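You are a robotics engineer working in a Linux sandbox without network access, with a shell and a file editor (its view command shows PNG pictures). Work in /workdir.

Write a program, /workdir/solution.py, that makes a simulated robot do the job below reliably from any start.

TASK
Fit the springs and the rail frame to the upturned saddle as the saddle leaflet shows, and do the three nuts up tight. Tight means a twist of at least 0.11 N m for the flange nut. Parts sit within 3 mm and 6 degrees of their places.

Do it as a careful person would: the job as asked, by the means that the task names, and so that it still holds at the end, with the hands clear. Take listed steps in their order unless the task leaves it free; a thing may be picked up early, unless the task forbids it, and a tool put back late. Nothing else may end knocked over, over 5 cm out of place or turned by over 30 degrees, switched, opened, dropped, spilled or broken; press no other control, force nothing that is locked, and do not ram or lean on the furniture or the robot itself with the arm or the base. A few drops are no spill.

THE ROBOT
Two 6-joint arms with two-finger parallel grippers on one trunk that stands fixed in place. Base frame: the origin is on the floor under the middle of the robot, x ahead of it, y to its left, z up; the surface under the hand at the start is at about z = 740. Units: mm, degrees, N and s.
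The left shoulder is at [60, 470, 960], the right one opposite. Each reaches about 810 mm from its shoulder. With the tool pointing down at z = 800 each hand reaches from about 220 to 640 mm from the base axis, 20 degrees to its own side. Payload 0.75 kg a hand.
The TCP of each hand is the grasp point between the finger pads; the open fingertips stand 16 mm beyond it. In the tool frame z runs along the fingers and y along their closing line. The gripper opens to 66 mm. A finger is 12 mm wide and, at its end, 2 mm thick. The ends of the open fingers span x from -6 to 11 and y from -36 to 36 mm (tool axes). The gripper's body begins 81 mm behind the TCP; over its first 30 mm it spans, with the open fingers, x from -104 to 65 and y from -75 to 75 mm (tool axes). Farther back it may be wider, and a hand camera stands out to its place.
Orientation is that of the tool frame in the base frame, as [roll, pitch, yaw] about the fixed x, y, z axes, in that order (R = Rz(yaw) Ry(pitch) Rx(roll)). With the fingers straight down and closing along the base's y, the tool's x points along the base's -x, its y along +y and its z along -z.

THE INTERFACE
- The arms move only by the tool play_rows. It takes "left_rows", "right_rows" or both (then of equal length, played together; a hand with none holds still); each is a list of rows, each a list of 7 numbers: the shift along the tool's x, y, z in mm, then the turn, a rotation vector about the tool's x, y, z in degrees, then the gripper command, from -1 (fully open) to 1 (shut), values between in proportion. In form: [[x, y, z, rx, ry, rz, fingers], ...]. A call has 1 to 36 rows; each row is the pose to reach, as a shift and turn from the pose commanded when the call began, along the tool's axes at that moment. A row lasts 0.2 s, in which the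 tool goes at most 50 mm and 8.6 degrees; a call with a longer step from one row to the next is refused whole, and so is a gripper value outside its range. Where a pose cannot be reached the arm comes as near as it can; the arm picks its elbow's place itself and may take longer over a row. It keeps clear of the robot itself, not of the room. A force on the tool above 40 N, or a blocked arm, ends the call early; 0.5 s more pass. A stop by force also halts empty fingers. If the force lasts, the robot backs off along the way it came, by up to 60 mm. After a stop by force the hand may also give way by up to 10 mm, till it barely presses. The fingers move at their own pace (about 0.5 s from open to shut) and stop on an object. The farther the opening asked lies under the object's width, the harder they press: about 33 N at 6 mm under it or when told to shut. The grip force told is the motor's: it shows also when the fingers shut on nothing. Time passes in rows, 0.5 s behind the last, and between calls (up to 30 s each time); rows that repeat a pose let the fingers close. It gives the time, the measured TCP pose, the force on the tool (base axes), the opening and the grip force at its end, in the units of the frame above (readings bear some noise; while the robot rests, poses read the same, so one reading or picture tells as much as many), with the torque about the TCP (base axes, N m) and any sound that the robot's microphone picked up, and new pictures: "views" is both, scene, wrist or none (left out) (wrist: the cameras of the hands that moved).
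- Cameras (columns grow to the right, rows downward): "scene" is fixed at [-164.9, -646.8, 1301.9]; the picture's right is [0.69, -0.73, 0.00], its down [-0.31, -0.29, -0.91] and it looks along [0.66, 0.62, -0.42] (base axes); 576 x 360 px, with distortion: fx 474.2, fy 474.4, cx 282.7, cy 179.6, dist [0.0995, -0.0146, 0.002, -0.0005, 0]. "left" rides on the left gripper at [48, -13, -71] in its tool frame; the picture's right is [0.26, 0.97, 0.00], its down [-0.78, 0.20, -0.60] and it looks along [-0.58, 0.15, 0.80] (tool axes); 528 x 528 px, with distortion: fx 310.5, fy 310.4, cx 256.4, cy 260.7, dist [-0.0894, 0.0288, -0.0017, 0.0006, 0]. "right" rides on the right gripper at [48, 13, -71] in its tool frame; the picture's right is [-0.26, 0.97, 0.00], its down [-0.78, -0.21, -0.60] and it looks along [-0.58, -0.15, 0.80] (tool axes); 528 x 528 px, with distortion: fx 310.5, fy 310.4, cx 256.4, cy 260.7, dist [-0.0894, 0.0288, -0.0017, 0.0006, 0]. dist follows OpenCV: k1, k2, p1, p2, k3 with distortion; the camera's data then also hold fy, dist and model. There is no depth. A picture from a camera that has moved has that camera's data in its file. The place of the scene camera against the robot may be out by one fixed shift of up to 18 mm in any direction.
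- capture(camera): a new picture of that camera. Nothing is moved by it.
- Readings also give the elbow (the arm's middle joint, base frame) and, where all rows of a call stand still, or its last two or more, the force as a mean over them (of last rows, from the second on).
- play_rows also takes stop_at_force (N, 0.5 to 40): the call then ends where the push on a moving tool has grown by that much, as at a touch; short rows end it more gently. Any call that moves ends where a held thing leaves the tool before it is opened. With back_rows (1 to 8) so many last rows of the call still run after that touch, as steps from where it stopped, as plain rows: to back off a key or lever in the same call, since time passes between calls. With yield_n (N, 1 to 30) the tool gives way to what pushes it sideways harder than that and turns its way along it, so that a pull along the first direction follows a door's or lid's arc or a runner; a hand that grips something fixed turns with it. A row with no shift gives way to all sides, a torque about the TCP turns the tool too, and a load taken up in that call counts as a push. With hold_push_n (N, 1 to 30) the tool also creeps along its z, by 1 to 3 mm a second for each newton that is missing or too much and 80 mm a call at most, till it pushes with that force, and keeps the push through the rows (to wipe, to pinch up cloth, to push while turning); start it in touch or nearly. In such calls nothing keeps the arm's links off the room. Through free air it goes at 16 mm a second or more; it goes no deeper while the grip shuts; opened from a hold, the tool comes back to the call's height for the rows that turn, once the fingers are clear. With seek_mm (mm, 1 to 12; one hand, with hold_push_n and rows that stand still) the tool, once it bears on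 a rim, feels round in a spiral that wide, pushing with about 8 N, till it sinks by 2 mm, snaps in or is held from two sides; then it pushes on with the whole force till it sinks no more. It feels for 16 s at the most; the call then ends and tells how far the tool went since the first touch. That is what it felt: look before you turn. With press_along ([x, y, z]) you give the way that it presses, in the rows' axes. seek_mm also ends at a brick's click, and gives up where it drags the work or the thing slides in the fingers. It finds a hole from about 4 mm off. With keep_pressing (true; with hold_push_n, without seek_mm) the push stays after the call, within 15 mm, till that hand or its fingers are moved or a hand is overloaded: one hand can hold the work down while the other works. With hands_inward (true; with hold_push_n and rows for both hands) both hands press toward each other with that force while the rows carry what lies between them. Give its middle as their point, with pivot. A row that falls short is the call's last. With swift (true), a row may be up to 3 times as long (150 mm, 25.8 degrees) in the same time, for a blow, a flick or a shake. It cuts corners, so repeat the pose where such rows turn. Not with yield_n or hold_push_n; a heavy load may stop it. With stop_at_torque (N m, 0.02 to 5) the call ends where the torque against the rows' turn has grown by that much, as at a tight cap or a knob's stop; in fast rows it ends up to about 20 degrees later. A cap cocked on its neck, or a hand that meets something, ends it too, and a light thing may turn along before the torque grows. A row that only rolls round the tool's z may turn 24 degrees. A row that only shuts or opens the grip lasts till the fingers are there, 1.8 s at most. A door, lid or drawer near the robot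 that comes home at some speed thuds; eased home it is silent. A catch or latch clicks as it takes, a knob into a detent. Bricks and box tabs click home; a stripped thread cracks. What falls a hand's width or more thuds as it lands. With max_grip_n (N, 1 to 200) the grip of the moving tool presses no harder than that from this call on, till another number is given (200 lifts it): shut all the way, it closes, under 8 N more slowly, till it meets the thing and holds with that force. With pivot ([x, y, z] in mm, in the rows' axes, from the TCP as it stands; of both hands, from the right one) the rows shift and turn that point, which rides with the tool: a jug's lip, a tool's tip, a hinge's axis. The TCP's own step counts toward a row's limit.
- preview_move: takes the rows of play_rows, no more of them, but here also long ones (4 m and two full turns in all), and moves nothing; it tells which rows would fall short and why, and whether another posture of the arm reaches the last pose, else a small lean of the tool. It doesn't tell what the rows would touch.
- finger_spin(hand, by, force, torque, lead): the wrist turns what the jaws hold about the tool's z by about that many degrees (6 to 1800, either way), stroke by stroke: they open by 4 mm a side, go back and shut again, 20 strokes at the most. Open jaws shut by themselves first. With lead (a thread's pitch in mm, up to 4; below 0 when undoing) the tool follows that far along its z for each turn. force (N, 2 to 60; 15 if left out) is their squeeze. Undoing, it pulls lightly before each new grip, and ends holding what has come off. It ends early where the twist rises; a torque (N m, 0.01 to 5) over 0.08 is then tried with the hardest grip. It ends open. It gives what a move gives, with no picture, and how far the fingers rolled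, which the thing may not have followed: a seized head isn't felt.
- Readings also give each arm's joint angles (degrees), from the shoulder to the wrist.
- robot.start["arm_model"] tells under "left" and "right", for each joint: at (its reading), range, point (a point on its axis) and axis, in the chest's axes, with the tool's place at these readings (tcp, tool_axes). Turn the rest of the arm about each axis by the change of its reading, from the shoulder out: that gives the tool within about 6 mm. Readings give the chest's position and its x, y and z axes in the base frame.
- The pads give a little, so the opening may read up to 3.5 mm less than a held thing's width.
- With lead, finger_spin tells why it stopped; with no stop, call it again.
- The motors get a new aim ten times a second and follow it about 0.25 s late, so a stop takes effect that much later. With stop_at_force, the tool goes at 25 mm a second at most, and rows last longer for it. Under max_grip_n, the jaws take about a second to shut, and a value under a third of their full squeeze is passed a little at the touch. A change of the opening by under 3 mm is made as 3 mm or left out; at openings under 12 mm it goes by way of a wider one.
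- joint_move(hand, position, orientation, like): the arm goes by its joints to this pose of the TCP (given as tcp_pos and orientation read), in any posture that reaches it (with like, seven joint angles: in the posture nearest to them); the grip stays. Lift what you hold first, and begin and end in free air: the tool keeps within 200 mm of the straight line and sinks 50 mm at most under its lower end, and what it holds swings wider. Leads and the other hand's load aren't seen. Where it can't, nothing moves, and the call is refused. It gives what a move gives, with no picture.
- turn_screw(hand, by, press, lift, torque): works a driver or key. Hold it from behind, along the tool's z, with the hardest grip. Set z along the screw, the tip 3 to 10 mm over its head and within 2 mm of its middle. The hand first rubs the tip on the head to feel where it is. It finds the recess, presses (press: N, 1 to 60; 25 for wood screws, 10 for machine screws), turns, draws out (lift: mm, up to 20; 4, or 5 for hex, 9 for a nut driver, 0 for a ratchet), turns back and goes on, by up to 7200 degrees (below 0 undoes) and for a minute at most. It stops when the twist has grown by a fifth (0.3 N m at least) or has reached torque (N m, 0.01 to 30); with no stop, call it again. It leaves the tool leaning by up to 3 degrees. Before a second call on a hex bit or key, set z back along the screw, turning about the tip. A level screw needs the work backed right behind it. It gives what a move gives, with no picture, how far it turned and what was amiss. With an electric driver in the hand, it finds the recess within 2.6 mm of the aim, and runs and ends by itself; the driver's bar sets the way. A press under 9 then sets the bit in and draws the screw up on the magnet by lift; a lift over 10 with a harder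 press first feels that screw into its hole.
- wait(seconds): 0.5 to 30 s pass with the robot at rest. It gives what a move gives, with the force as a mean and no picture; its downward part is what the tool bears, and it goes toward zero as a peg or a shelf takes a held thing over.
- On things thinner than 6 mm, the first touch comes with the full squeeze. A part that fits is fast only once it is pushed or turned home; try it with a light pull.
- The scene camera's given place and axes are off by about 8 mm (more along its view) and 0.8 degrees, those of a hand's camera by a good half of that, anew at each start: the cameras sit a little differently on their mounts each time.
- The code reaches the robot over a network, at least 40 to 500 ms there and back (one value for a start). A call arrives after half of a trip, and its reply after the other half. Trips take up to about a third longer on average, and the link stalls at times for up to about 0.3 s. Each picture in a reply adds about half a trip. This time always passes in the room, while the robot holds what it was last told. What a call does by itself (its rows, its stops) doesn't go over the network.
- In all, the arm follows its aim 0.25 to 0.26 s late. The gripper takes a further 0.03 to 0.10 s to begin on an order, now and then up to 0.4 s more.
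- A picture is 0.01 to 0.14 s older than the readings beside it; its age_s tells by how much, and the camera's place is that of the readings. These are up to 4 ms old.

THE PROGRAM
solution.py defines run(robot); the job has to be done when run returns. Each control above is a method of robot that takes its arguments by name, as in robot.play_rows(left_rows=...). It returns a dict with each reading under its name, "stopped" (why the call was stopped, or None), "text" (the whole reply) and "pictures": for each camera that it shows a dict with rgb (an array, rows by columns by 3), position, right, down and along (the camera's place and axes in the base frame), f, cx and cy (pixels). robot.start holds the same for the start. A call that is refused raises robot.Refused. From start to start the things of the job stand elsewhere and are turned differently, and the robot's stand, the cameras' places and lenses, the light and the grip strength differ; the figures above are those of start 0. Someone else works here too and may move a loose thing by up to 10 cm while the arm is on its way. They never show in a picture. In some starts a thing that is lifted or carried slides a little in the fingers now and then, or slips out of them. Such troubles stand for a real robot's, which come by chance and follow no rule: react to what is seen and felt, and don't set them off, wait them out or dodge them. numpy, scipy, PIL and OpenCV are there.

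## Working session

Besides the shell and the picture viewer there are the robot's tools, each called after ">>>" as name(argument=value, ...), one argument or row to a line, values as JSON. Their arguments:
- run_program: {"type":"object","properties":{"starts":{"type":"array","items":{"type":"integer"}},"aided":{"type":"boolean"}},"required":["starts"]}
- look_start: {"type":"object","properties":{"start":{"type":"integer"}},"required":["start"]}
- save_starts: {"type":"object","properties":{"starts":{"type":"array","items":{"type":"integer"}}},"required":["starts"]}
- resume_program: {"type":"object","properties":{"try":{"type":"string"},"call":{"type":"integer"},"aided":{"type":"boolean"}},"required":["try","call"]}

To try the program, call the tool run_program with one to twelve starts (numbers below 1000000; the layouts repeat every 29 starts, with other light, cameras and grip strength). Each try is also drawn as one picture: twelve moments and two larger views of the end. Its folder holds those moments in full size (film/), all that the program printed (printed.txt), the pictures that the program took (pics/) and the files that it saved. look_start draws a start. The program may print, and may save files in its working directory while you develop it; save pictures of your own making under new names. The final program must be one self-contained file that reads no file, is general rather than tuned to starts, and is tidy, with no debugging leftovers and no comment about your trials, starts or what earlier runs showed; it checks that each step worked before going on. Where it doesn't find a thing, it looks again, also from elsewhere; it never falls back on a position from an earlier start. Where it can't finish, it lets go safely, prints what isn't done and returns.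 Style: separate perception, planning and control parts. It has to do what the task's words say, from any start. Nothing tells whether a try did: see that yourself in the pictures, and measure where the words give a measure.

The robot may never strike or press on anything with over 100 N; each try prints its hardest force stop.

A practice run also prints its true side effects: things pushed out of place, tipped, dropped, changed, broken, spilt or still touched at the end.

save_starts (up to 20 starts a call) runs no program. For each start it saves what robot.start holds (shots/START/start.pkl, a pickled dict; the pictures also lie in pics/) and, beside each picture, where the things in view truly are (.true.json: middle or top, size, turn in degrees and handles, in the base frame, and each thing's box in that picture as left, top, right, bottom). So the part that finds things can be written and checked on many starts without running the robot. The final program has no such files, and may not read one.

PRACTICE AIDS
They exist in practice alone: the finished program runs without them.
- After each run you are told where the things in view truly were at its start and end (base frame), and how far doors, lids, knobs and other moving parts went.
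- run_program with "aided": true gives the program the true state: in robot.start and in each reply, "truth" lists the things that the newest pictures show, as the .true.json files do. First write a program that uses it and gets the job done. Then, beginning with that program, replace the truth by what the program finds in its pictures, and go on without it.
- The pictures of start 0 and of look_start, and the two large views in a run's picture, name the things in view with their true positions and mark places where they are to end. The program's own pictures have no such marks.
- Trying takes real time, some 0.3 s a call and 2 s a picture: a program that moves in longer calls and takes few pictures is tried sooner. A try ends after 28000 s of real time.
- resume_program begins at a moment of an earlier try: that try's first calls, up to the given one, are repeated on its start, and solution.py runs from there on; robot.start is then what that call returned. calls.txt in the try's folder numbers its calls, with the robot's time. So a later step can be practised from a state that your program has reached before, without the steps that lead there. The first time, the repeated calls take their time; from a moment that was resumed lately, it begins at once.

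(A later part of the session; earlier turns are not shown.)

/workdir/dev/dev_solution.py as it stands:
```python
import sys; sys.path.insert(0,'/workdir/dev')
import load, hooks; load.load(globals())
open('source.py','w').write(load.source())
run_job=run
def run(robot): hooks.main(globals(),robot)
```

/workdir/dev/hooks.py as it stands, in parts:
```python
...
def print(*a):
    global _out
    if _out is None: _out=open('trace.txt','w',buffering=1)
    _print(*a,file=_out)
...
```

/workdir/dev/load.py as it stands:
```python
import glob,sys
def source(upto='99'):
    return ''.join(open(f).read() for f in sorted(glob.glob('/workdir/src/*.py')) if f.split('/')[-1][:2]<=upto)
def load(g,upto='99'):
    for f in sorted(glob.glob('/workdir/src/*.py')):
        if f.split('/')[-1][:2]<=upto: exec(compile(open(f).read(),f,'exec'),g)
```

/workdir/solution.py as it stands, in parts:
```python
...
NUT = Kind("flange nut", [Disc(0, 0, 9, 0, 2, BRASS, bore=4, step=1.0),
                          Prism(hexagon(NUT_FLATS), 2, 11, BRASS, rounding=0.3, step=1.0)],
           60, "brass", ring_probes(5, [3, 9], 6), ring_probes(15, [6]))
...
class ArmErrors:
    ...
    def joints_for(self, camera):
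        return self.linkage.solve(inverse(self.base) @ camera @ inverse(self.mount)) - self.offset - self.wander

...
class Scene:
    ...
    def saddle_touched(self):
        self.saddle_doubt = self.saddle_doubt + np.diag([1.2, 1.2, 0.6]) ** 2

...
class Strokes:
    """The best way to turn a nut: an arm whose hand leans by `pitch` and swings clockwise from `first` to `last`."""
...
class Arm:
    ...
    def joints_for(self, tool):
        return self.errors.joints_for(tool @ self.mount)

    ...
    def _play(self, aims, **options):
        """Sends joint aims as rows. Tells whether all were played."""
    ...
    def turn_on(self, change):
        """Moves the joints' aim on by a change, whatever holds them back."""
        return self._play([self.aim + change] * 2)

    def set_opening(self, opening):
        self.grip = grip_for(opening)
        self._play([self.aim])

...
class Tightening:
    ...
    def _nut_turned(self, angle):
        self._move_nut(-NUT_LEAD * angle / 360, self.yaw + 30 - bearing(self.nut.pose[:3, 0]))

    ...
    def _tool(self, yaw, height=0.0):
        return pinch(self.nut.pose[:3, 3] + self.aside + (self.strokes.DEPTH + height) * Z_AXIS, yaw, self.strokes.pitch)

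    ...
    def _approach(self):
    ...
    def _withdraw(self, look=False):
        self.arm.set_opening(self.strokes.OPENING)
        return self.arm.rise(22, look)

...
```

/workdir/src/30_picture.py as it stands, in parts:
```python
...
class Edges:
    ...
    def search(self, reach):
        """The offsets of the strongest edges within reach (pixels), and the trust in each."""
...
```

```bash
cd /workdir && cat runs/052_start291/printed.txt | head -40; sed -n 1,60p runs/052_start291/trace.txt | cut -c1-220
```

```text
ahead 0 depth 4 pitch 27 yaw 39 off [0.9 0.2 6.2] [0.4 -0.1 6.3] before [([518.0, -11.0, 851.0], -128.0)] tw 10 | op 14 | vz 12
ahead 0 depth 4 pitch 27 yaw 34 off [-0.3 -0.0 6.9] [-1.0 -0.0 8.0] before [([518.0, -11.0, 851.0], -128.0)] tw 20 17 08 11 10 | op 4 7 10 12 16 | vz 24 20 14 16 14
ahead -1.5 depth 4 pitch 27 yaw 33 off [-1.8 0.1 7.5] [0.3 -0.0 16.8] before [([518.0, -11.0, 851.0], -131.0)] tw 09 11 08 -2 03 | op 3 7 7 -3 -130 | vz 15 19 16 07 01
ahead 1.5 depth 4 pitch 27 yaw 32 off [0.3 -0.3 6.4] [-0.6 -0.4 7.6] before [([518.0, -10.0, 851.0], -132.0)] tw 16 14 09 13 09 | op 4 7 8 10 14 | vz 20 19 16 14 17
ahead 3 depth 4 pitch 27 yaw 33 off [3.4 0.5 4.3] [1.3 0.9 6.4] before [([518.0, -11.0, 851.0], -133.0)] tw 15 12 12 11 | op 5 7 10 14 | vz 22 15 15 15
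ahead 4.5 depth 4 pitch 27 yaw 32 off [4.2 0.1 6.6] [3.2 0.1 9.6] before [([518.0, -10.0, 851.0], -134.0)] tw 14 15 11 11 | op 5 7 10 13 | vz 22 22 16 21
ahead 0 depth 3 pitch 27 yaw 28 off [0.2 0.0 5.2] [-2.2 -0.3 7.5] before [([518.0, -11.0, 851.0], -136.0)] tw 16 14 15 14 11 | op 4 7 9 12 16 | vz 20 21 22 22 21
ahead 1.5 depth 3 pitch 27 yaw 27 off [1.5 0.7 6.2] [-0.1 0.2 7.1] before [([518.0, -11.0, 851.0], -137.0)] tw 21 25 17 14 05 | op 4 7 9 12 16 | vz 24 26 24 19 15
ahead 3 depth 3 pitch 27 yaw 26 off [4.3 0.1 6.6] [3.5 -0.1 9.5] before [([518.0, -11.0, 851.0], -138.0)] tw 20 13 17 15 10 | op 4 7 9 12 16 | vz 24 19 26 27 20
ahead 4.5 depth 3 pitch 27 yaw 22 off [5.6 0.6 7.5] [4.6 -0.1 10.5] before [([518.0, -11.0, 851.0], -139.0)] tw 05 13 11 12 13 12 | op 3 4 7 8 12 14 | vz 13 21 22 25 24 22
ahead 6 depth 3 pitch 27 yaw 24 off [6.2 0.7 6.6] [4.7 0.2 8.7] before [([518.0, -11.0, 851.0], -140.0)] tw 09 15 14 13 11 | op 3 4 8 10 13 | vz 14 22 17 23 22
ahead 0 depth 4 pitch 21 yaw 29 off [1.4 0.1 7.7] [1.0 -0.4 12.7] before [([518.0, -11.0, 851.0], -141.0)] tw 17 15 01 | op 4 7 -58 | vz 19 20 07
ahead 2 depth 3 pitch 21 yaw 23 off [1.7 -0.1 5.9] [0.7 0.0 6.9] before [([518.0, -12.0, 851.0], -141.0)] tw 20 15 14 10 15 | op 4 7 9 12 14 | vz 22 16 22 18 21
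ahead 3 depth 3 pitch 33 yaw 22 off [4.1 0.8 7.4] [1.3 0.2 8.9] before [([518.0, -12.0, 851.0], -142.0)] tw 10 13 10 04 09 | op 5 7 10 12 16 | vz 20 23 23 17 21
ahead 0 depth 4 pitch 27 yaw 21 off [-0.1 0.4 5.2] [-2.4 -0.1 6.8] before [([518.0, -12.0, 851.0], -142.0)] tw 14 12 13 12 11 | op 4 7 9 12 16 | vz 21 21 22 20 22
ahead 1.5 depth 4 pitch 27 yaw 21 off [1.0 0.4 7.5] [0.0 -0.5 7.4] before [([518.0, -12.0, 851.0], -143.0)] tw 18 15 13 14 | op 7 9 12 16 | vz 25 16 23 23
ahead 3 depth 4 pitch 27 yaw 25 off [3.5 0.1 6.8] [2.6 0.3 8.0] before [([518.0, -12.0, 851.0], -144.0)] tw 09 | op 13 | vz 10
ahead 4.5 depth 4 pitch 27 yaw 83 off [5.1 0.6 5.7] [5.1 0.6 5.7] before [([518.0, -12.0, 851.0], -144.0)] tw  | op  | vz 
ahead 3 depth 3 pitch 27 yaw 24 off [2.5 -0.3 4.5] [1.6 -0.8 5.4] before [([518.0, -12.0, 851.0], -144.0)] tw 19 15 | op 9 13 | vz 25 24
ahead 1.5 depth 3 pitch 27 yaw 85 off [1.6 0.5 5.0] [1.6 0.5 5.0] before [([518.0, -12.0, 851.0], -145.0)] tw  | op  | vz 
[([518.0, -12.0, 851.0], -145.0)]
undone []
real time 2430
STROKES right pitch 30 75..15 cost 21.0 nut [60.0 76.0 96.8]
  r c389 t1026 rt1824 tip [38.2 79.4 126.8] err [0.1 -0.5 -0.5 -0.2 -0.1 0.4] q [45 -31 40 -4 56 12] F [2 1 -0] tw -0.03 op 26.7
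  r c390 t1028 rt1826 tip [37.7 79.2 112.5] err [-0.4 -0.7 -1.8 -0.1 -0.0 0.1] q [45 -31 42 -4 54 12] F [8 8 -1] tw 0.03 op 26.7
  see#390 right share 0.51 n 303 d [0.0 -0.1 0.3 -0.0 -0.0 -0.1] |u| 0.8 sd [0.25 0.25 0.29] saddle [-0.6 3.0 -2.8]
    fit(_approach) #390 share 0.66 n 60 d [0.1 -0.1 0.1 0.0 0.0 7.1] at [38.1 79.8 96.9] tilt [0.0 -0.0]
  r c391 t1030 rt1828 tip [37.8 81.3 102.9] err [-0.3 1.4 -0.4 0.3 -0.1 -0.1] q [44 -30 43 1 51 2] F [11 10 1] tw -0.06 op 26.7
  set_opening 0 c392 t1031 rt1830 -> 14.2 gf 20.7
  turn_on c393 t1032 rt1835 tw 0.10 op 14.4 yaw 40.2 F [-6 -7 0]
  set_opening 27.0 c394 t1034 rt1840 -> 27.4 gf 0.0
  r c395 t1036 rt1842 tip [37.7 80.9 121.9] err [-0.4 0.6 -3.1 -0.1 0.2 0.1] q [45 -31 41 -1 55 5] F [8 8 -1] tw 0.02 op 27.4
  r c396 t1038 rt1843 tip [36.9 80.3 124.0] err [-1.2 0.4 -3.3 -0.0 0.0 -0.2] q [44 -31 42 1 55 2] F [12 12 -0] tw -0.03 op 27.4
  r c397 t1040 rt1845 tip [37.3 81.3 117.7] err [-0.8 1.4 3.4 0.2 -0.1 -0.1] q [44 -31 42 1 53 2] F [-0 1 1] tw 0.00 op 27.4
  see#397 right share 0.52 n 301 d [-0.1 0.1 -0.5 0.0 0.0 0.0] |u| 0.8 sd [0.29 0.30 0.29] saddle [-1.2 3.2 -3.1]
    fit(_approach) #397 share 0.69 n 62 d [-0.1 -0.2 0.2 0.0 0.0 7.2] at [37.8 79.6 97.0] tilt [0.0 -0.0]
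  r c398 t1042 rt1846 tip [38.6 79.1 103.8] err [0.8 -0.6 0.5 -0.0 0.0 0.1] q [43 -30 43 6 52 -9] F [-0 0 -2] tw -0.03 op 27.4
  set_opening 0 c399 t1043 rt1850 -> 13.4 gf 20.8
  turn_on c400 t1044 rt1854 tw 0.20 op 13.4 yaw 48.0 F [10 8 0]
  turn_on c401 t1045 rt1859 tw 0.17 op 13.7 yaw 45.0 F [8 7 0]
  turn_on c402 t1046 rt1863 tw 0.08 op 14.0 yaw 41.5 F [5 4 -0]
  turn_on c403 t1048 rt1867 tw 0.11 op 14.2 yaw 38.4 F [0 -0 -0]
  turn_on c404 t1048 rt1871 tw 0.10 op 14.6 yaw 35.4 F [-7 -7 0]
  set_opening 27.0 c405 t1050 rt1877 -> 27.4 gf 0.1
  r c406 t1053 rt1878 tip [36.3 80.0 122.9] err [-0.5 0.8 -3.8 -0.0 0.2 0.2] q [46 -31 41 -4 56 12] F [4 3 -0] tw -0.01 op 27.4
  r c407 t1055 rt1880 tip [37.0 79.2 127.2] err [0.2 0.7 -0.1 -0.0 0.1 -0.2] q [43 -32 41 5 55 -8] F [7 6 1] tw -0.04 op 27.4
  r c408 t1057 rt1882 tip [36.4 79.0 116.5] err [-0.5 0.4 2.2 0.2 -0.3 0.2] q [43 -32 43 6 53 -8] F [6 6 1] tw -0.00 op 27.4
  see#408 right share 0.56 n 298 d [-0.0 -0.1 -0.2 -0.0 0.0 0.0] |u| 0.3 sd [0.33 0.33 0.26] saddle [-1.2 3.2 -3.2]
    fit(_approach) #408 share 0.71 n 58 d [0.0 -0.1 0.1 0.1 0.1 -1.2] at [38.0 79.6 96.9] tilt [0.1 -0.1]
  r c409 t1059 rt1883 tip [37.8 77.4 104.1] err [0.7 -1.1 0.7 -0.0 -0.1 -0.0] q [43 -31 44 5 51 -6] F [-1 0 -2] tw 0.02 op 27.4
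  set_opening 0 c410 t1060 rt1886 -> 13.3 gf 20.8
  turn_on c411 t1062 rt1890 tw 0.09 op 13.3 yaw 46.3 F [3 4 1]
  turn_on c412 t1062 rt1895 tw 0.11 op 13.7 yaw 43.1 F [7 6 2]
  turn_on c413 t1064 rt1898 tw 0.08 op 13.7 yaw 39.6 F [-9 -10 -1]
  turn_on c414 t1065 rt1902 tw -0.02 op 12.7 yaw 36.0 F [-7 -6 -0]
   c415 TEXT {} stopped in row 2 (right hand): the held thing left the tool; the commanded pose is now the measured one |  []
  turn_on c415 t1066 rt1908 tw 0.03 op 0.0 yaw 32.7 F [-6 -6 0]
  set_opening 27.0 c416 t1068 rt1912 -> 27.0 gf 0.1
  r c417 t1070 rt1913 tip [36.8 78.9 129.0] err [-1.0 -1.2 -6.7 -0.6 0.3 0.1] q [46 -32 41 -5 56 15] F [-5 -5 -3] tw -0.02 op 27.0
  jump r c418 t1071 rt1913 tip [38.0 79.1 129.5] err [1.1 0.2 0.5 0.1 -0.3 -0.0]
  r c419 t1073 rt1915 tip [39.0 81.0 127.1] err [-0.1 0.3 -0.2 -0.0 -0.1 -0.0] q [43 -31 40 4 56 -6] F [5 5 -1] tw -0.02 op 27.0
  r c420 t1075 rt1916 tip [38.4 80.8 113.4] err [-0.6 0.0 -0.9 -0.1 -0.0 0.1] q [43 -31 42 5 54 -6] F [12 10 -0] tw -0.05 op 27.0
  see#420 right share 0.54 n 284 d [0.0 0.0 -0.3 0.0 -0.0 0.0] |u| 0.4 sd [0.33 0.35 0.26] saddle [-1.2 3.3 -3.1]
    fit(_approach) #420 share 0.69 n 58 d [0.1 -0.1 0.1 0.0 0.1 -0.6] at [37.9 79.8 96.9] tilt [0.1 -0.0]
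  r c421 t1078 rt1918 tip [38.6 79.8 103.1] err [-0.3 -1.1 -0.3 -0.0 -0.0 -0.0] q [43 -30 43 4 52 -6] F [-3 -2 -2] tw 0.08 op 27.0
  set_opening 0 c422 t1079 rt1920 -> 13.3 gf 21.2
  turn_on c423 t1080 rt1924 tw 0.16 op 13.4 yaw 45.6 F [3 2 -1]
  turn_on c424 t1081 rt1928 tw 0.14 op 13.7 yaw 42.7 F [2 -0 -0]
  turn_on c425 t1082 rt1933 tw 0.09 op 13.8 yaw 39.6 F [4 4 -1]
  turn_on c426 t1083 rt1937 tw 0.13 op 14.0 yaw 36.7 F [-6 -7 -1]
  turn_on c427 t1084 rt1941 tw 0.09 op 14.4 yaw 33.5 F [-13 -14 0]
  set_opening 27.0 c428 t1086 rt1947 -> 27.4 gf 0.1
  r c429 t1088 rt1948 tip [36.6 79.3 122.8] err [-0.5 -0.0 -3.4 -0.1 0.3 0.0] q [46 -31 41 -5 56 15] F [4 4 -3] tw -0.02 op 27.4
  r c430 t1090 rt1949 tip [39.5 82.9 127.2] err [-0.4 0.8 -0.1 0.0 0.0 0.1] q [43 -31 39 4 56 -5] F [12 11 2] tw -0.02 op 27.4
  r c431 t1092 rt1951 tip [40.1 81.7 118.8] err [0.1 -0.4 4.5 -0.1 -0.0 0.2] q [43 -30 40 4 55 -6] F [-12 -12 -2] tw -0.02 op 27.4
  see#431 right share 0.55 n 295 d [-0.1 0.2 -0.3 0.0 -0.0 0.0] |u| 0.6 sd [0.31 0.31 0.30] saddle [-1.4 3.3 -3.3]
    fit(_approach) #431 share 0.64 n 64 d [-0.0 -0.1 0.1 0.1 0.1 -2.1] at [37.9 79.5 96.9] tilt [0.1 -0.1]
  r c432 t1095 rt1953 tip [41.3 81.1 103.1] err [1.3 -0.6 -0.3 -0.0 0.1 -0.0] q [44 -29 41 3 53 -2] F [6 7 1] tw 0.03 op 27.4
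  set_opening 0 c433 t1096 rt1956 -> 13.4 gf 20.4
  turn_on c434 t1097 rt1960 tw 0.15 op 13.5 yaw 43.5 F [2 0 0]
  turn_on c435 t1098 rt1964 tw 0.12 op 13.7 yaw 40.1 F [6 6 0]
  turn_on c436 t1099 rt1968 tw 0.12 op 14.0 yaw 37.3 F [6 5 0]
```

```bash
cd /workdir && grep -n "class Strokes" -A62 src/70_planning.py; grep -n "NUT" src/40_kit.py
```

```text
305:class Strokes:
306-    """The best way to turn a nut: an arm whose hand leans by `pitch` and swings clockwise from `first` to `last`."""
307-
308-    DEPTH, SPARE, OPENING = 4.0, 12, 27.0       # the fingertips over the nut's foot; spare yaw at both ends
309-
310-    def __init__(self, scene, arms, nut):
311-        self.cost, balls = np.inf, scene.obstacles(but=nut)
312-        foot = nut.pose[:3, 3] - (NUT_SEATS - NUT_SLIDES) * Z_AXIS
313-        beneath = np.linalg.norm(balls[:, :2] - foot[:2], axis=1) < 15
314-        for arm, pitch in itertools.product(arms, range(0, 40, 3)):
315-            yaws = outward(arm, foot) + np.arange(168, -169, -6)
316-            tools = np.array([pinch(foot + self.DEPTH * Z_AXIS, yaw, pitch) for yaw in yaws])
317-            costs = np.maximum(strain(arm, tools), strain(arm, raised(tools, 20)))
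318-            for index in np.flatnonzero(np.isfinite(costs)):
319-                costs[index] += excess(6 - clearance(arm.hand, tools[index], (self.OPENING,), balls, beneath), 2)
320-            for sweep in (60, 120, 180, 240, 300):
321-                windows = np.lib.stride_tricks.sliding_window_view(costs, (sweep + 2 * self.SPARE) // 6 + 1).max(1)
322-                cost = windows.min() + 240 / sweep + (pitch / 20) ** 2 + pitch * sweep / 1500
323-                if cost < self.cost:
324-                    self.cost, self.arm, self.pitch = cost, arm, pitch
325-                    self.first = yaws[windows.argmin()] - self.SPARE
326-                    self.last = self.first - sweep
327-
328-
329-class Skyline:
330-    """The height of whatever stands within a margin of each place."""
331-
332-    CELL, LOW, SHAPE = 4.0, np.array([-420.0, -720.0]), (220, 360)
333-
334-    def __init__(self, balls, margin, least=0.0):
335-        heights = np.full(self.SHAPE, least, np.float32)
336-        np.maximum.at(heights, self._cells(balls), balls[:, 2] + balls[:, 3])
337-        size = 2 * int((margin + 6) / self.CELL) + 1
338-        self.heights = cv2.dilate(heights, cv2.getStructuringElement(cv2.MORPH_ELLIPSE, (size, size))) + margin
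339-
340-    def _cells(self, points):
341-        return tuple(np.clip(np.rint((points[:, :2] - self.LOW) / self.CELL).astype(int), 0, np.array(self.SHAPE) - 1).T)
342-
343-    def shortfall(self, points):
344-        return float((self.heights[self._cells(points)] - points[:, 2]).max())
345-
346-
347-def hand_points(hand, opening):
348-    """Points all over the lower side of the hand."""
349-    def edges(corners):
350-        return np.concatenate([along(a, b, 14) for a, b in itertools.combinations(corners, 2)] + [corners])
351-
352-    return np.concatenate([finger_points(edges(corners), opening) for corners in FINGER_CORNERS]
353-                          + [edges(corners) for corners in hand.pieces])
354-
355-
356-def way_over(arm, end, balls, margin):
357-    """Joint angles from where the arm is to a pose, arching over the obstacles with what it holds."""
358-    points = hand_points(arm.hand, arm.opening)
359-    if arm.held:
360-        points = np.r_[points, arm.held.at(arm.hold).surface()[0]]
361-    tools = np.array([arm.tool_for(joints) for joints in straight_path(arm, arm.tool, end)])
362-    skyline = Skyline(balls, margin, LARGE_SPRING.height - 5)
363-    heights = np.array([tool[2, 3] + max(skyline.shortfall(carry(tool, points)), 0) for tool in tools])
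364-    heights = np.minimum(np.maximum.accumulate(heights), np.maximum.accumulate(heights[::-1])[::-1])
365-    run = np.r_[0, np.cumsum(np.linalg.norm(np.diff(tools[:, :2, 3], axis=0), axis=1))]
366-    heights = np.maximum(heights, (heights - 1.5 * np.abs(run[:, None] - run)).max(1))
367-    tools = [within_reach(arm, raised(tool, height - tool[2, 3])) for tool, height in zip(tools, heights)]
22:NUT_FLATS, NUT_LEAD = 13.0, 1.25
23:NUT_SLIDES, NUT_SEATS = 7.3, 15.4       # how far below a stud's tip a nut meets the thread, and its seat
154:NUT = Kind("flange nut", [Disc(0, 0, 9, 0, 2, BRASS, bore=4, step=1.0),
155:                          Prism(hexagon(NUT_FLATS), 2, 11, BRASS, rounding=0.3, step=1.0)],
162:         NUT: [(75, -177, 8), (75, -239, 8), (75, -301, 8)], FRAME: [tuple(FRAME_ON_POSTS[:3, 3])]}
240:            + [Step(NUT, stud, STUD_TIPS[stud, 2] - NUT_SLIDES) for stud in (*rear, 2)])
```

```bash
cd /workdir && ls runs | tail -30; grep -l turn_on runs/*/trace.txt | wc -l; cat dev/t_tight2.py | head -40
```

```text
047_start262
047_start263
047_start275
048_start276
048_start277
048_start278
048_start279
048_start280
048_start281
048_start282
048_start283
048_start284
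048_start285
048_start286
048_start287
049_start276
050_start276
050_start288
050_start289
050_start290
050_start291
050_start292
050_start293
050_start294
050_start295
050_start296
050_start297
050_start298
051_start291
052_start291
58
from off import *
import re
rows=[]
for d in sorted(glob.glob('/workdir/runs/0*/trace.txt')):
    if int(d.split('/')[-2][:3])<22: continue
    tr=open(d).read()
    for s in tr.split('STROKES ')[1:]:
        side,pitch=s.split()[0],int(s.split()[2]); nut=re.search(r'nut \[(\S+) (\S+)',s).groups()
        for b in s.split('TIGHTEN')[1:]:
            if 'TIGHT ' not in b: continue
            ok=b.split('TIGHT ')[1][:4]; b=b.split('TIGHT ')[0]
            gf=re.search(r'set_opening 0 .* gf ([\d.]+)',b)
            R=re.findall(r'turn_on c(\d+).* tw (-?[\d.]+) op ([\d.]+) yaw (-?[\d.]+)',b)
            if not R or not gf: continue
            tw=np.array([float(r[1]) for r in R]); op=np.array([float(r[2]) for r in R])
            rows.append((float(gf.group(1)),d.split('/')[-2],side[0],pitch,nut[0],ok,tw,op))
rows.sort(key=lambda r:r[0]); print(len(rows),np.percentile([r[0] for r in rows],[0,5,25,50,75,100]))
for gf,n,side,pitch,x,ok,tw,op in rows:
    if op.max()-op.min()>0.35 or gf<24: print('%.1f'%gf,n,side,'p',pitch,x,ok,'tw',' '.join('%02d'%round(t*100) for t in tw),'| op',' '.join('%d'%round((o-13)*10) for o in op))
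```

```bash
cd /workdir && cat > dev/t_tight3.py <<'E'
import glob,re,numpy as np
rows=[]
for d in sorted(glob.glob('/workdir/runs/0*/trace.txt')):
    if int(d.split('/')[-2][:3])<22: continue
    tr=open(d).read()
    for s in tr.split('STROKES ')[1:]:
        side,pitch=s.split()[0],int(s.split()[2]); nut=re.search(r'nut \[(\S+) (\S+)',s).groups()
        for b in s.split('TIGHTEN')[1:]:
            if 'TIGHT ' not in b: continue
            ok=b.split('TIGHT ')[1][:4]; b=b.split('TIGHT ')[0]
            gf=re.search(r'set_opening 0 .*-> ([\d.]+) gf ([\d.]+)',b)
            R=re.findall(r'turn_on c(\d+).* tw (-?[\d.]+) op ([\d.]+) yaw (-?[\d.]+)',b)
            if not gf: continue
            tw=np.array([float(r[1]) for r in R]); op=np.array([float(r[2]) for r in R])
            rows.append((float(gf.group(2)),d.split('/')[-2],side[0],pitch,nut[0],ok,tw,op,float(gf.group(1))))
rows.sort(key=lambda r:r[0]); print(len(rows))
print('least opening pct',np.percentile([min(r[8],*r[7],99) if len(r[7]) else r[8] for r in rows],[0,5,25,50,75,95,100]))
for gf,n,side,pitch,x,ok,tw,op,o0 in rows:
    print('%.1f'%gf,n[:3]+n[9:],side,'p',pitch,x,ok,'tw',' '.join('%02d'%round(t*100) for t in tw),'| op (%d)'%round((o0-13)*10),' '.join('%d'%round((o-13)*10) for o in op))
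E
python3 dev/t_tight3.py | cut -c1-200
```

```text
207
least opening pct [ 0.  13.  13.1 13.2 13.3 13.6 15. ]
20.1 027153 l p 12 60.0 True tw 27 18 | op (4) 4 9
20.2 027153 l p 12 60.0 Fals tw 13 13 14 10 15 08 15 10 16 12 16 13 18 14 24 19 19 18 19 | op (4) 4 4 4 4 4 4 4 4 4 4 4 4 4 4 4 4 6 6 7
20.3 027153 l p 0 -60.0 True tw 16 19 22 23 18 23 | op (4) 4 4 4 4 7 9
20.3 027153 r p 0 0.0 True tw 23 23 21 | op (4) 4 6 9
20.7 051291 r p 27 60.0 Fals tw 17 15 15 10 09 | op (4) 7 9 12 14 17
20.8 033227 l p 0 -60.0 True tw 12 18 16 15 17 13 20 20 16 24 26 | op (2) 5 5 5 5 5 5 5 5 5 5 5
20.8 051291 r p 27 60.0 Fals tw 12 13 13 12 13 15 09 | op (3) 4 5 7 8 10 13 16
20.8 051291 r p 27 60.0 True tw 14 15 14 09 09 05 | op (4) 4 7 9 10 14 16
20.8 051291 r p 0 0.0 True tw 09 16 20 22 20 25 20 | op (5) 4 4 4 5 7 8 12
21.0 051291 r p 3 -60.0 True tw 11 11 15 16 14 13 17 18 17 21 18 20 25 27 | op (3) 4 4 4 4 4 4 4 4 4 4 4 4 4 5
21.1 033227 r p 0 0.0 True tw 00 -2 06 12 23 24 30 | op (12) 8 5 5 2 2 5 5
21.2 033227 l p 12 60.0 True tw 18 19 21 19 23 19 19 | op (5) 5 5 5 5 5 8 10
21.2 051291 r p 27 60.0 Fals tw 14 13 17 10 14 12 | op (3) 4 7 8 10 14 16
21.3 038260 r p 30 60.0 Fals tw 08 18 13 16 18 16 09 13 | op (3) 3 3 6 10 10 13 13 17
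21.3 039260 r p 30 60.0 Fals tw 19 20 15 16 18 06 09 | op (6) 6 6 6 10 13 13 17
21.5 029196 r p 0 0.0 True tw 22 24 20 24 20 | op (4) 4 4 6 8 11
21.5 038260 r p 30 60.0 True tw 17 13 09 17 17 15 | op (3) 6 6 10 13 13 17
21.6 02385 r p 0 0.0 True tw 09 18 18 28 23 | op (4) 3 3 4 4 4
21.6 029181 l p 24 60.0 Fals tw 05 12 26 15 15 12 17 | op (3) 3 3 7 7 10 14 14
21.6 029181 r p 6 0.0 True tw 16 23 22 21 17 | op (3) 3 3 7 7 10
21.8 038260 r p 30 60.0 Fals tw 04 12 07 13 10 16 10 16 12 11 06 -3 | op (-1) 3 3 3 6 10 10 13 13 13 13 13 -130
21.9 027165 r p 0 0.0 True tw 05 13 18 24 18 17 23 | op (7) 3 3 3 3 7 11 14
21.9 029196 r p 30 60.0 Fals tw 08 28 12 13 11 10 11 08 10 08 02 00 | op (3) 3 4 6 9 13 15 16 20 20 21 21 21
21.9 029196 r p 3 -60.0 True tw 23 23 26 25 | op (4) 4 4 4 4
21.9 038260 r p 30 60.0 Fals tw 17 10 08 07 03 06 11 09 09 12 14 14 09 12 03 09 11 | op (3) 3 3 3 3 3 3 3 3 3 3 3 3 3 6 6 10 13
21.9 039260 r p 30 60.0 Fals tw 17 13 12 10 | op (6) 10 13 13 17
22.0 02385 r p 0 -60.0 True tw 10 12 15 28 15 18 21 19 19 19 16 24 17 17 28 23 | op (3) 3 3 3 3 3 4 4 4 4 4 4 4 4 4 4 4
22.0 027165 r p 27 60.0 True tw 06 10 16 21 | op (3) 3 7 7 11
22.0 029181 l p 24 60.0 Fals tw 15 19 18 11 09 07 07 06 03 | op (14) 14 18 18 18 21 21 21 21 21
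22.0 029196 r p 30 60.0 Fals tw 12 18 13 19 13 09 07 13 05 09 09 02 -2 | op (3) 3 4 8 9 11 13 15 16 18 21 21 21 21
22.0 037260 r p 27 60.0 Fals tw  | op (20) 
22.0 037260 r p 27 60.0 Fals tw 22 14 14 17 15 14 15 | op (3) 3 6 6 10 13 13 17
22.0 038260 r p 30 60.0 Fals tw 14 13 17 10 06 08 | op (3) 6 6 10 13 13 17
22.0 039260 r p 30 60.0 Fals tw 14 17 12 12 | op (6) 10 13 13 17
22.1 027165 r p 27 60.0 Fals tw 15 14 13 12 08 08 06 02 05 | op (3) 3 7 7 11 14 14 18 22 22
22.1 027165 r p 27 60.0 Fals tw 22 11 07 04 09 06 04 | op (3) 3 7 11 14 14 18 22
22.1 027165 r p 27 60.0 Fals tw 15 14 18 11 10 12 05 01 06 | op (3) 7 11 11 14 18 18 22 22 22
22.1 027165 r p 3 -60.0 True tw 14 18 27 20 24 | op (3) 3 3 3 7 11
22.1 029181 l p 24 60.0 True tw 12 20 30 12 | op (3) 3 7 7 10
22.1 039260 r p 30 60.0 Fals tw  | op (17) 
22.1 039260 r p 30 60.0 Fals tw  | op (20) 
22.2 029196 r p 30 60.0 Fals tw 11 18 14 16 11 05 10 09 04 06 03 | op (3) 3 4 8 9 11 15 16 20 20 21 21
22.2 037260 r p 27 60.0 True tw 19 21 13 15 14 09 | op (3) 3 6 10 10 13 17
22.2 038260 r p 30 60.0 Fals tw 11 09 13 15 10 12 09 | op (3) 3 6 10 10 13 13 17
22.2 039260 r p 30 60.0 Fals tw 12 12 09 | op (10) 13 13 17
22.3 02385 r p 3 60.0 True tw 14 19 19 17 20 24 18 20 24 20 22 21 22 24 28 | op (3) 3 4 4 4 4 4 4 4 4 4 4 4 4 4 7
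22.3 037260 r p 27 60.0 Fals tw 20 16 16 18 16 20 11 15 16 15 13 | op (3) 3 3 3 3 3 3 6 10 13 13 17
22.3 039260 r p 30 60.0 Fals tw 14 09 15 12 07 | op (6) 6 10 13 13 17
22.4 029181 l p 0 -60.0 True tw 19 21 21 26 28 | op (3) 3 3 3 3 7
22.4 037260 r p 27 60.0 Fals tw 17 17 16 15 09 16 09 | op (-1) 3 3 6 10 13 13 17
22.5 029181 l p 24 60.0 Fals tw 11 20 22 13 19 09 10 06 06 07 03 | op (3) 3 3 7 10 10 14 18 18 21 21 21
22.5 029196 r p 30 60.0 True tw 14 17 21 | op (3) 3 4 8
22.9 02381 r p 15 60.0 True tw 19 17 19 22 22 22 22 20 21 22 23 13 17 15 16 14 18 18 | op (2) 2 2 2 6 6 6 6 6 6 6 6 10 10 14 14 18 18 22
22.9 02381 r p 0 -60.0 True tw 17 23 23 23 27 | op (2) 2 6 6 6 6
22.9 02386 r p 27 60.0 True tw 09 15 13 17 15 18 18 28 | op (2) 2 5 5 5 5 5 8 10
22.9 02386 r p 0 -60.0 True tw 10 16 22 19 18 23 21 17 22 24 23 21 20 20 30 32 | op (2) 2 2 2 2 2 2 5 5 5 5 5 5 5 5 5 5
23.0 029191 r p 0 0.0 True tw 26 30 | op (2) 4 4
23.1 02381 r p 0 0.0 True tw 09 24 28 | op (2) 2 6 6
23.1 02386 r p 0 0.0 True tw 11 12 16 22 23 25 | op (5) 2 2 5 5 5 8
23.2 02381 r p 15 60.0 Fals tw 12 11 10 10 10 10 17 10 15 12 15 13 | op (2) 2 2 2 2 2 2 6 6 6 6 6 6
23.2 029191 l p 9 60.0 True tw 25 24 22 24 | op (2) 4 6 6 10
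23.5 029191 l p 0 -60.0 True tw 13 20 28 18 24 26 25 | op (2) 2 2 4 4 4 4 4
23.7 02254 r p 27 0.0 True tw 27 25 | op (4) 4 4
23.7 029186 r p 0 0.0 True tw 14 16 22 25 26 | op (3) 3 3 3 3 6
23.8 02254 r p 0 -60.0 True tw 18 17 21 25 24 25 21 27 28 | op (3) 3 3 4 4 4 4 4 4 4
23.9 029186 l p 15 60.0 True tw 14 22 22 19 23 | op (3) 3 3 3 6 10
24.0 029186 l p 0 -60.0 True tw 25 17 26 24 | op (3) 3 3 3 3
24.1 02254 r p 15 60.0 True tw 10 16 27 15 15 17 17 19 | op (2) 3 4 4 5 6 9 11 13
24.1 02254 r p 0 0.0 True tw 13 25 29 | op (3) 3 4 5
24.7 02239 l p 0 -60.0 True tw 21 24 24 22 24 23 27 29 | op (2) 2 2 5 5 5 5 5 5
24.8 02365 l p 24 60.0 True tw -13 01 10 14 20 18 | op (4) 3 1 3 4 8 11
25.0 02239 l p 12 60.0 True tw 05 16 24 15 | op (2) 2 2 5 8
25.1 02239 r p 0 0.0 True tw 26 31 | op (2) 2 5
25.1 02365 l p 24 60.0 Fals tw 16 14 10 08 06 05 04 | op (12) 14 16 17 19 20 20 20
25.1 02365 l p 0 -60.0 True tw 13 25 26 | op (3) 3 4 4
25.2 02365 l p 24 60.0 Fals tw 15 15 12 09 04 00 04 | op (11) 11 14 16 17 19 20 20
25.3 02239 l p 12 60.0 Fals tw 10 09 03 01 -1 01 -1 | op (21) 21 21 21 21 21 19 16
25.3 02365 l p 24 60.0 Fals tw 18 16 14 15 09 09 09 05 05 02 | op (6) 8 11 12 16 17 19 20 20 20 20
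25.4 02365 r p 9 0.0 True tw 08 13 14 21 22 24 22 | op (3) 3 3 3 4 4 4 8
25.8 0223 l p 0 60.0 Fals tw 12 14 11 13 16 15 14 12 15 18 11 16 17 12 14 19 14 17 21 | op (2) 2 2 2 2 2 2 2 2 2 2 2 2 2 2 2 2 2 2 2
25.9 0223 l p 0 -60.0 True tw 26 32 | op (2) 2 6
26.1 0223 r p 0 0.0 True tw 15 24 23 28 | op (2) 2 2 6 6
26.3 0223 l p 0 60.0 True tw 18 24 23 23 22 23 31 | op (2) 2 2 2 2 2 6 6
26.5 033221 r p 0 60.0 True tw 09 23 24 22 23 25 26 | op (3) 3 3 3 3 3 3 3
26.6 033221 r p 0 -60.0 Fals tw 16 15 13 10 12 12 16 12 15 13 12 14 13 17 15 26 20 22 18 | op (3) 3 3 3 3 3 3 3 3 3 3 3 3 3 3 3 3 3 3 3
26.7 02245 r p 0 0.0 True tw 30 35 | op (4) 4 4
26.8 02245 r p 0 -60.0 True tw 23 33 | op (4) 4 4
26.9 02245 r p 0 60.0 True tw 09 14 16 18 17 18 23 14 23 18 23 21 21 20 20 30 | op (3) 3 3 3 3 3 3 3 3 3 3 3 4 4 4 4 4
26.9 02362 r p 0 -60.0 True tw 26 28 | op (3) 3 3
26.9 02362 r p 0 0.0 True tw 17 14 20 27 29 | op (3) 3 3 3 3 3
27.0 02362 r p 27 60.0 True tw 22 24 23 24 | op (3) 3 3 7 10
27.0 033220 l p 9 60.0 True tw 07 18 19 30 24 | op (3) 3 3 3 3 3
27.0 033220 r p 0 0.0 True tw 13 24 28 | op (3) 3 3 3
27.1 033221 r p 0 -60.0 True tw 20 25 27 | op (3) 3 3 3
27.2 033220 l p 0 -60.0 True tw 22 29 | op (3) 3 3
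27.3 02370 l p 0 -60.0 True tw 15 19 27 27 | op (3) 3 3 3 3
27.4 033221 r p 0 0.0 True tw 25 24 24 24 | op (6) 6 6 9 13
27.5 02245 r p 0 -60.0 Fals tw 15 10 08 11 13 13 16 14 14 14 20 16 17 20 17 17 17 19 28 | op (4) 4 4 4 4 4 4 4 4 4 4 4 4 4 4 4 4 4 4 4
27.5 02260 r p 24 0.0 Fals tw 20 19 26 08 12 05 | op (0) 0 0 3 3 6 -130
27.6 033221 r p 0 60.0 Fals tw 14 16 12 17 16 15 17 16 16 16 17 13 18 21 20 22 19 19 21 | op (3) 3 3 3 3 3 3 3 3 3 3 3 3 3 3 3 3 3 3 3
27.7 02260 r p 24 0.0 True tw 07 20 37 | op (3) 3 3 6
28.0 02260 r p 24 0.0 Fals tw 07 13 22 16 19 13 14 11 17 | op (3) 3 3 6 6 13 13 16 16 19
28.1 02370 l p 15 60.0 True tw 18 22 23 22 21 | op (3) 3 3 6 6 10
28.1 02370 r p 0 0.0 True tw 22 19 26 30 | op (3) 3 3 3 3
28.3 02260 r p 0 -60.0 True tw 13 16 16 20 18 17 19 17 18 17 19 20 23 23 24 24 26 26 | op (3) 3 3 3 3 3 3 3 3 3 3 3 3 3 3 3 3 3 3
28.4 02260 r p 27 60.0 Fals tw 02 09 10 11 05 11 11 15 18 14 15 23 13 17 18 16 24 21 | op (3) 3 3 3 3 3 3 3 3 3 3 3 3 3 3 3 3 3 3
28.4 02260 r p 0 0.0 True tw 05 17 25 31 | op (3) 3 3 3 6
28.5 02260 r p 27 60.0 True tw 19 22 24 22 28 | op (3) 3 3 3 6 6
28.6 027160 l p 9 60.0 True tw 24 24 26 27 | op (2) 2 2 5 5
28.6 033239 r p 9 0.0 True tw 19 24 29 | op (6) 6 6 6
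28.8 027160 l p 0 -60.0 True tw 20 19 21 13 20 21 26 23 18 22 25 24 27 | op (2) 2 2 2 2 2 2 2 2 2 2 2 2 2
28.9 02375 r p 0 0.0 True tw 18 23 32 | op (1) 1 3 3
29.0 027160 r p 0 0.0 True tw 03 24 27 | op (2) 2 2 2
29.1 02375 l p 0 -60.0 True tw 16 19 20 21 20 26 26 | op (1) 1 1 3 3 3 3 3
29.2 02375 l p 9 60.0 True tw 20 23 30 | op (1) 1 3 3
29.2 033239 l p 0 -60.0 True tw 22 22 26 25 | op (2) 2 2 2 2
29.5 033239 l p 24 60.0 True tw 11 20 31 | op (2) 2 2 6
29.6 033235 r p 9 0.0 True tw 15 20 21 27 26 | op (4) 4 4 4 4 4
29.8 029179 l p 0 -60.0 True tw 21 16 18 21 25 20 28 20 25 26 | op (2) 2 2 2 2 2 2 2 2 2 2
29.9 029179 r p 18 0.0 True tw 14 15 16 26 24 | op (2) 2 2 2 2 5
29.9 033235 l p 0 60.0 True tw 12 25 30 | op (1) 1 1 4
30.0 033235 l p 0 -60.0 True tw 13 10 22 21 25 19 22 28 26 | op (4) 1 1 1 1 1 1 1 1 1
30.1 033226 r p 15 60.0 True tw 15 21 20 23 23 26 24 28 | op (3) 3 3 3 3 3 3 3 4
30.3 033226 r p 0 -60.0 True tw 14 10 14 15 12 13 13 16 14 20 14 17 19 21 18 28 24 | op (3) 3 3 3 3 3 3 3 3 3 3 3 3 3 3 3 3 3
30.3 033226 r p 0 0.0 True tw 24 29 | op (3) 3 3
30.7 029179 l p 15 60.0 True tw 10 08 15 11 16 09 17 21 16 18 16 19 14 21 20 19 26 26 | op (2) 2 2 2 2 2 2 2 2 2 2 2 2 2 2 2 2 5 5
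30.8 0221 r p 3 -60.0 Fals tw 14 15 15 14 16 14 21 18 18 21 17 22 23 23 19 20 24 22 25 | op (2) 2 2 2 2 2 2 2 2 2 2 2 2 2 2 2 2 2 2 2
30.8 0221 r p 0 0.0 True tw 09 21 20 30 29 | op (2) 2 2 2 2 2
30.9 0221 r p 3 -60.0 True tw 15 28 35 | op (2) 2 2 2
31.0 0221 r p 27 60.0 True tw 03 16 13 13 23 14 16 14 15 20 18 23 22 19 19 21 26 28 | op (2) 2 2 2 2 2 2 2 2 2 2 2 2 2 2 2 2 2 2
31.0 027148 l p 0 -60.0 True tw 18 15 22 24 30 | op (1) 1 1 1 1 1
31.1 027148 l p 0 60.0 True tw 16 23 27 | op (1) 1 1 3
31.2 027148 r p 9 0.0 True tw 12 15 25 26 | op (1) 1 1 1 3
31.8 029176 r p 27 60.0 True tw 15 21 14 18 20 19 25 18 14 22 22 24 20 22 17 | op (0) 3 3 3 3 3 3 3 3 3 3 3 3 7 7 10
31.9 027171 r p 0 0.0 True tw 17 16 20 31 | op (1) 1 1 1 1
32.0 029176 r p 0 -60.0 True tw 14 10 14 16 16 14 14 16 14 18 16 14 16 18 22 22 23 28 | op (3) 3 3 3 3 3 3 3 3 3 3 3 3 3 3 3 3 3 3
32.2 027171 r p 27 60.0 True tw 09 12 12 15 08 10 14 16 14 24 18 13 20 21 24 20 21 27 30 | op (1) 1 1 1 1 1 1 1 1 1 1 1 1 1 1 3 3 3 3 3
32.2 027171 r p 0 -60.0 True tw 14 18 14 18 21 19 16 16 21 22 24 23 22 24 22 25 26 | op (1) 1 1 1 1 1 1 1 1 1 1 1 1 1 1 1 1 3
32.4 029176 r p 0 0.0 True tw -4 02 17 18 24 29 | op (10) 3 3 0 3 3 3
32.6 02382 l p 12 60.0 Fals tw 05 14 11 15 13 09 16 21 15 18 15 18 | op (0) 0 0 0 0 0 0 0 0 0 0 3 3
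32.7 02263 l p 0 -60.0 Fals tw 10 09 11 11 10 12 15 14 13 20 21 14 15 15 16 15 17 21 23 | op (0) 0 0 0 0 0 0 0 0 0 3 3 3 3 3 3 3 3 3 3
32.7 033225 r p 30 60.0 True tw 17 13 15 18 18 14 20 25 19 23 24 20 22 22 | op (2) 2 2 2 2 2 2 2 2 2 2 4 6 6 11
32.7 033230 r p 3 60.0 True tw 21 24 21 23 17 24 26 26 | op (3) 2 2 2 2 3 3 3 3
32.8 02364 r p 30 60.0 Fals tw 07 04 12 05 11 14 15 12 11 16 22 16 17 17 20 20 | op (1) 1 1 1 1 3 3 3 3 3 3 3 3 3 3 3 3
32.8 029175 r p 27 60.0 True tw 11 10 17 19 18 26 27 | op (7) 7 7 7 7 7 7 7
32.8 029175 r p 0 -60.0 True tw 26 29 | op (2) 2 2
32.8 029175 r p 0 0.0 True tw -3 12 17 20 22 24 31 | op (7) 4 2 2 2 2 2 2
32.8 029184 l p 0 -60.0 Fals tw 10 08 16 16 15 17 10 17 17 16 22 10 21 21 20 19 20 23 20 | op (2) 2 2 2 2 2 2 2 2 2 2 2 2 2 2 2 2 2 2 2
32.8 033231 r p 0 0.0 True tw 15 27 26 | op (3) 3 3 3
32.9 02251 r p 0 0.0 True tw 07 16 20 20 30 | op (3) 1 1 2 2 3
32.9 02382 r p 0 0.0 True tw 24 30 | op (0) 0 3
32.9 027158 r p 0 0.0 True tw 15 21 25 33 | op (1) 1 1 1 4
32.9 029174 l p 0 -60.0 True tw 12 12 22 16 28 27 | op (1) 1 1 1 1 1 1
32.9 029178 r p 27 60.0 Fals tw 02 03 07 08 07 06 14 05 08 06 11 11 06 12 07 09 13 21 16 | op (0) 0 0 0 0 0 0 0 0 0 0 0 0 0 0 0 0 3 3 3
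32.9 029178 r p 27 60.0 True tw 13 17 26 24 27 | op (0) 0 3 3 3 3
32.9 029178 r p 0 0.0 True tw 24 26 | op (0) 0 3
32.9 033219 r p 0 60.0 True tw 24 25 25 | op (3) 3 3 3
32.9 033228 r p 0 0.0 True tw 15 20 36 | op (3) 0 3 3
32.9 033230 r p 0 0.0 True tw 12 19 29 34 | op (3) 2 1 2 2
33.0 02263 l p 0 -60.0 True tw 16 20 23 24 31 | op (0) 0 3 3 3 3
33.0 02263 r p 18 0.0 True tw 15 15 22 25 27 | op (3) 3 3 3 3 5
33.0 02382 l p 12 60.0 True tw 18 17 26 23 28 | op (0) 0 3 3 3 3
33.0 027158 r p 27 60.0 True tw 13 16 13 13 19 12 13 14 15 23 19 25 23 25 20 25 24 29 | op (1) 1 1 1 1 1 1 1 1 1 1 1 1 1 1 4 4 4 4
33.0 027158 r p 0 -60.0 True tw 17 18 17 13 19 17 14 16 19 19 24 20 23 25 27 | op (1) 1 1 1 1 1 1 1 1 1 1 1 1 1 1 1
33.0 027164 l p 12 60.0 True tw 18 24 28 | op (0) 0 2 2
33.0 029174 r p 0 0.0 True tw 28 39 | op (4) 4 4
33.0 029175 r p 27 60.0 Fals tw 06 09 07 06 06 05 08 08 04 08 15 12 21 16 17 23 | op (2) 2 2 2 2 2 2 2 2 2 2 2 2 2 2 2 2
33.0 029180 r p 30 60.0 True tw 22 35 | op (3) 3 3
33.0 029180 r p 3 -60.0 True tw 18 20 17 16 16 17 11 20 20 19 20 20 21 28 26 | op (3) 3 3 3 3 3 3 3 3 3 3 3 3 3 3 3
33.0 029190 r p 0 -60.0 True tw 17 19 21 22 31 | op (1) 1 2 2 2 2
33.0 033215 r p 0 0.0 True tw 03 14 22 30 | op (4) 2 1 2 3
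33.0 033225 r p 3 -60.0 True tw 18 16 21 21 25 22 28 | op (2) 2 2 2 2 2 2 2
33.0 033228 r p 15 60.0 True tw 08 10 09 14 14 14 11 20 19 13 14 16 23 22 23 34 | op (0) 0 0 0 0 0 0 0 0 0 0 0 0 3 3 3 3
33.1 02251 r p 24 0.0 True tw 17 21 20 21 23 29 | op (1) 1 2 2 3 3 5
33.1 02263 l p 15 60.0 True tw 16 21 26 23 29 | op (0) 0 3 3 3 5
33.1 02364 r p 30 60.0 True tw 17 21 25 21 18 | op (1) 3 3 3 4 8
33.1 02364 r p 0 0.0 True tw 10 17 28 32 | op (3) 1 3 3 3
33.1 02376 r p 3 60.0 True tw 13 13 13 16 15 15 15 20 15 21 18 16 19 23 23 18 27 25 | op (2) 2 2 2 2 2 2 2 2 2 2 2 2 2 2 2 2 2 2
33.1 02376 r p 0 0.0 True tw 11 27 25 | op (2) 2 2 2
33.1 027164 l p 0 -60.0 True tw 24 25 29 | op (0) 0 2 2
33.1 027164 r p 0 0.0 True tw 14 14 21 27 27 | op (0) 0 0 0 2 2
33.1 029184 l p 12 60.0 True tw 13 24 22 17 18 22 23 25 24 22 27 30 | op (2) 2 2 2 2 2 2 2 2 2 3 3 3
33.1 029190 r p 0 60.0 True tw 12 17 19 17 16 19 23 21 22 23 23 23 18 21 23 22 24 28 | op (1) 1 1 1 2 2 2 2 2 2 2 2 2 2 3 3 3 3 3
33.1 029190 r p 0 -60.0 Fals tw 08 12 09 13 13 12 10 12 09 20 15 11 16 12 21 13 22 26 12 | op (1) 1 1 1 1 1 1 1 1 1 1 2 2 2 2 2 2 2 2 2
33.1 033215 l p 0 -60.0 True tw 24 19 21 20 22 32 | op (2) 2 2 2 2 2 3
33.1 033219 r p 0 -60.0 True tw 22 31 | op (3) 3 3
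33.1 033230 r p 0 -60.0 True tw 12 22 21 21 22 27 16 26 23 27 | op (1) 1 1 1 1 1 1 2 2 2 2
33.1 033231 r p 27 60.0 True tw 18 17 23 27 26 | op (3) 3 3 3 3 7
33.2 02251 r p 30 60.0 True tw 13 21 21 20 15 25 24 25 25 27 | op (1) 1 2 2 2 2 2 2 3 3 6
33.2 029174 l p 12 60.0 True tw 29 29 | op (1) 1 1
33.2 029180 r p 0 0.0 True tw 04 17 21 32 | op (7) 3 3 3 3
33.2 029190 r p 0 0.0 True tw 24 29 | op (3) 3 3
33.2 033219 r p 0 0.0 True tw 03 19 22 15 30 28 | op (4) 3 1 1 3 3 3
33.2 033225 r p 30 60.0 Fals tw 01 02 04 03 09 06 10 12 06 11 05 13 09 12 20 12 13 | op (2) 2 2 2 2 2 2 2 2 2 2 2 2 2 2 2 2 2
33.2 033228 r p 0 -60.0 True tw 20 19 27 21 24 23 21 29 | op (0) 0 0 0 3 3 3 3 3
33.3 02382 l p 0 -60.0 True tw 17 22 21 23 21 26 26 | op (0) 0 3 3 3 3 3 3
33.3 033215 l p 15 60.0 True tw 27 26 | op (2) 2 2
33.4 02251 r p 3 -60.0 True tw 26 37 | op (1) 2 3
33.4 029180 r p 30 60.0 Fals tw 18 16 10 11 17 17 11 12 10 17 16 26 22 27 16 21 24 21 26 | op (3) 3 3 3 3 3 3 3 3 3 3 3 3 3 3 3 3 3 3 3
33.4 029184 l p 0 -60.0 True tw 21 25 28 | op (2) 2 2 2
33.4 033225 r p 0 0.0 True tw 21 25 30 | op (2) 2 2 2
33.5 02364 r p 3 -60.0 True tw 15 21 22 27 23 | op (3) 1 3 3 3 3
33.5 02376 r p 0 -60.0 True tw 09 19 12 19 18 21 21 11 21 16 24 25 24 20 26 29 | op (2) 2 2 2 2 2 2 2 2 2 2 2 2 2 2 2 2
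33.5 029178 r p 0 -60.0 True tw 15 12 20 20 20 16 13 16 20 22 20 20 21 24 26 | op (3) 0 0 0 0 0 0 3 3 3 3 3 3 3 3 3
33.5 029184 r p 0 0.0 True tw 18 24 32 | op (2) 2 2 2
33.5 033231 r p 0 -60.0 True tw 16 13 19 17 20 24 24 25 26 | op (-1) -1 -1 -1 3 3 3 3 3 3
33.8 033219 r p 0 60.0 Fals tw 15 10 14 11 12 15 11 15 14 16 17 15 13 20 17 22 18 20 20 | op (1) 1 1 1 1 1 1 1 1 1 3 3 3 3 3 3 3 3 3 3
```

```bash
cd /workdir && cat > tmp/resume.py <<'E'
def experiment(job):
    import hooks
    nut=max([p for p in job.scene.fitted if p.kind is NUT],key=lambda p:p.place[0,3])
    strokes=Strokes(job.scene,job.arms,nut); arm=strokes.arm; strokes.pitch=27
    class T(Tightening):
        at=51.
        def _first_flats(self): return self.at
    t=T(strokes,nut)
    def truth():
        L=hooks.LAST.get('truth',[])
        return [(x['centre'],x.get('yaw')) for x in L if x['name']=='flange nut' and x['centre'][0]>490],[x.get('yaw') for x in L if x['name']=='saddle']
    def begin(at):
        t.at=t.yaw=at; t._nut_turned(0); t._approach(); return truth()
    def turn(at,sign,n,label):
        before=begin(at)
        arm.set_opening(0); t.scene.saddle_touched(); tw=[];op=[];vz=[]; flats=at
        while len(tw)<n and abs(arm.opening-13)<1.4:
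            arm.turn_on(arm.joints_for(t._tool(t.yaw+3*sign))-arm.joints_for(t._tool(t.yaw))); t.yaw+=3*sign
            tw.append(arm.twist); op.append(arm.opening); vz.append(arm.reply[arm.side+'_torque'][2])
            if 12.5<arm.opening<13.6: flats=t.yaw
        hooks._print(label,'from %.0f to %.0f'%(at,t.yaw),'before',before,'\n  tw',' '.join('%02d'%round(x*100) for x in tw),'\n  vz',' '.join('%02d'%round(x*100) for x in vz),'\n  op',' '.join('%d'%round((o-13)*10) for o in op))
        t._withdraw(); return flats
    flats=51.
    for k in range(4):
        flats=24+(flats-24+6)%60-6
        flats=turn(flats,1,int((87-flats)/3),'undo')
    for k in range(6):
        flats=88-(88-flats)%60
        if flats<33: flats+=60
        flats=turn(flats,-1,int((flats-12)/3),'tighten')
    for step,n in ((24,1),(24,1),(12,2),(12,2),(24,1),(7,3),(7,3)):
        flats=88-(88-flats)%60
        if flats<33: flats+=60
        before=begin(flats+4); arm.set_opening(0); t.scene.saddle_touched()
        base=arm.aim-arm.joints_for(t._tool(t.yaw))
        arm._play([base+arm.joints_for(t._tool(t.yaw-step*(i+1))) for i in range(n)],swift=True); t.yaw-=step*n
        hooks._print('jerk',step,n,'from %.0f'%(flats+4),'before',before,'tw %.2f'%arm.twist,'op',arm.opening)
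        flats=t.yaw+np.clip(10*(arm.opening-13.2),0,25) if arm.opening>12 else flats
        t._withdraw()
    hooks._print(begin(flats)); t._withdraw()
    job.slack_nuts=[]
experiment(job)
E
cp dev/dev_solution.py solution.py; cat tmp/resume.txt
```

```text
/workdir/runs/051_start291/ck_388.pkl
```

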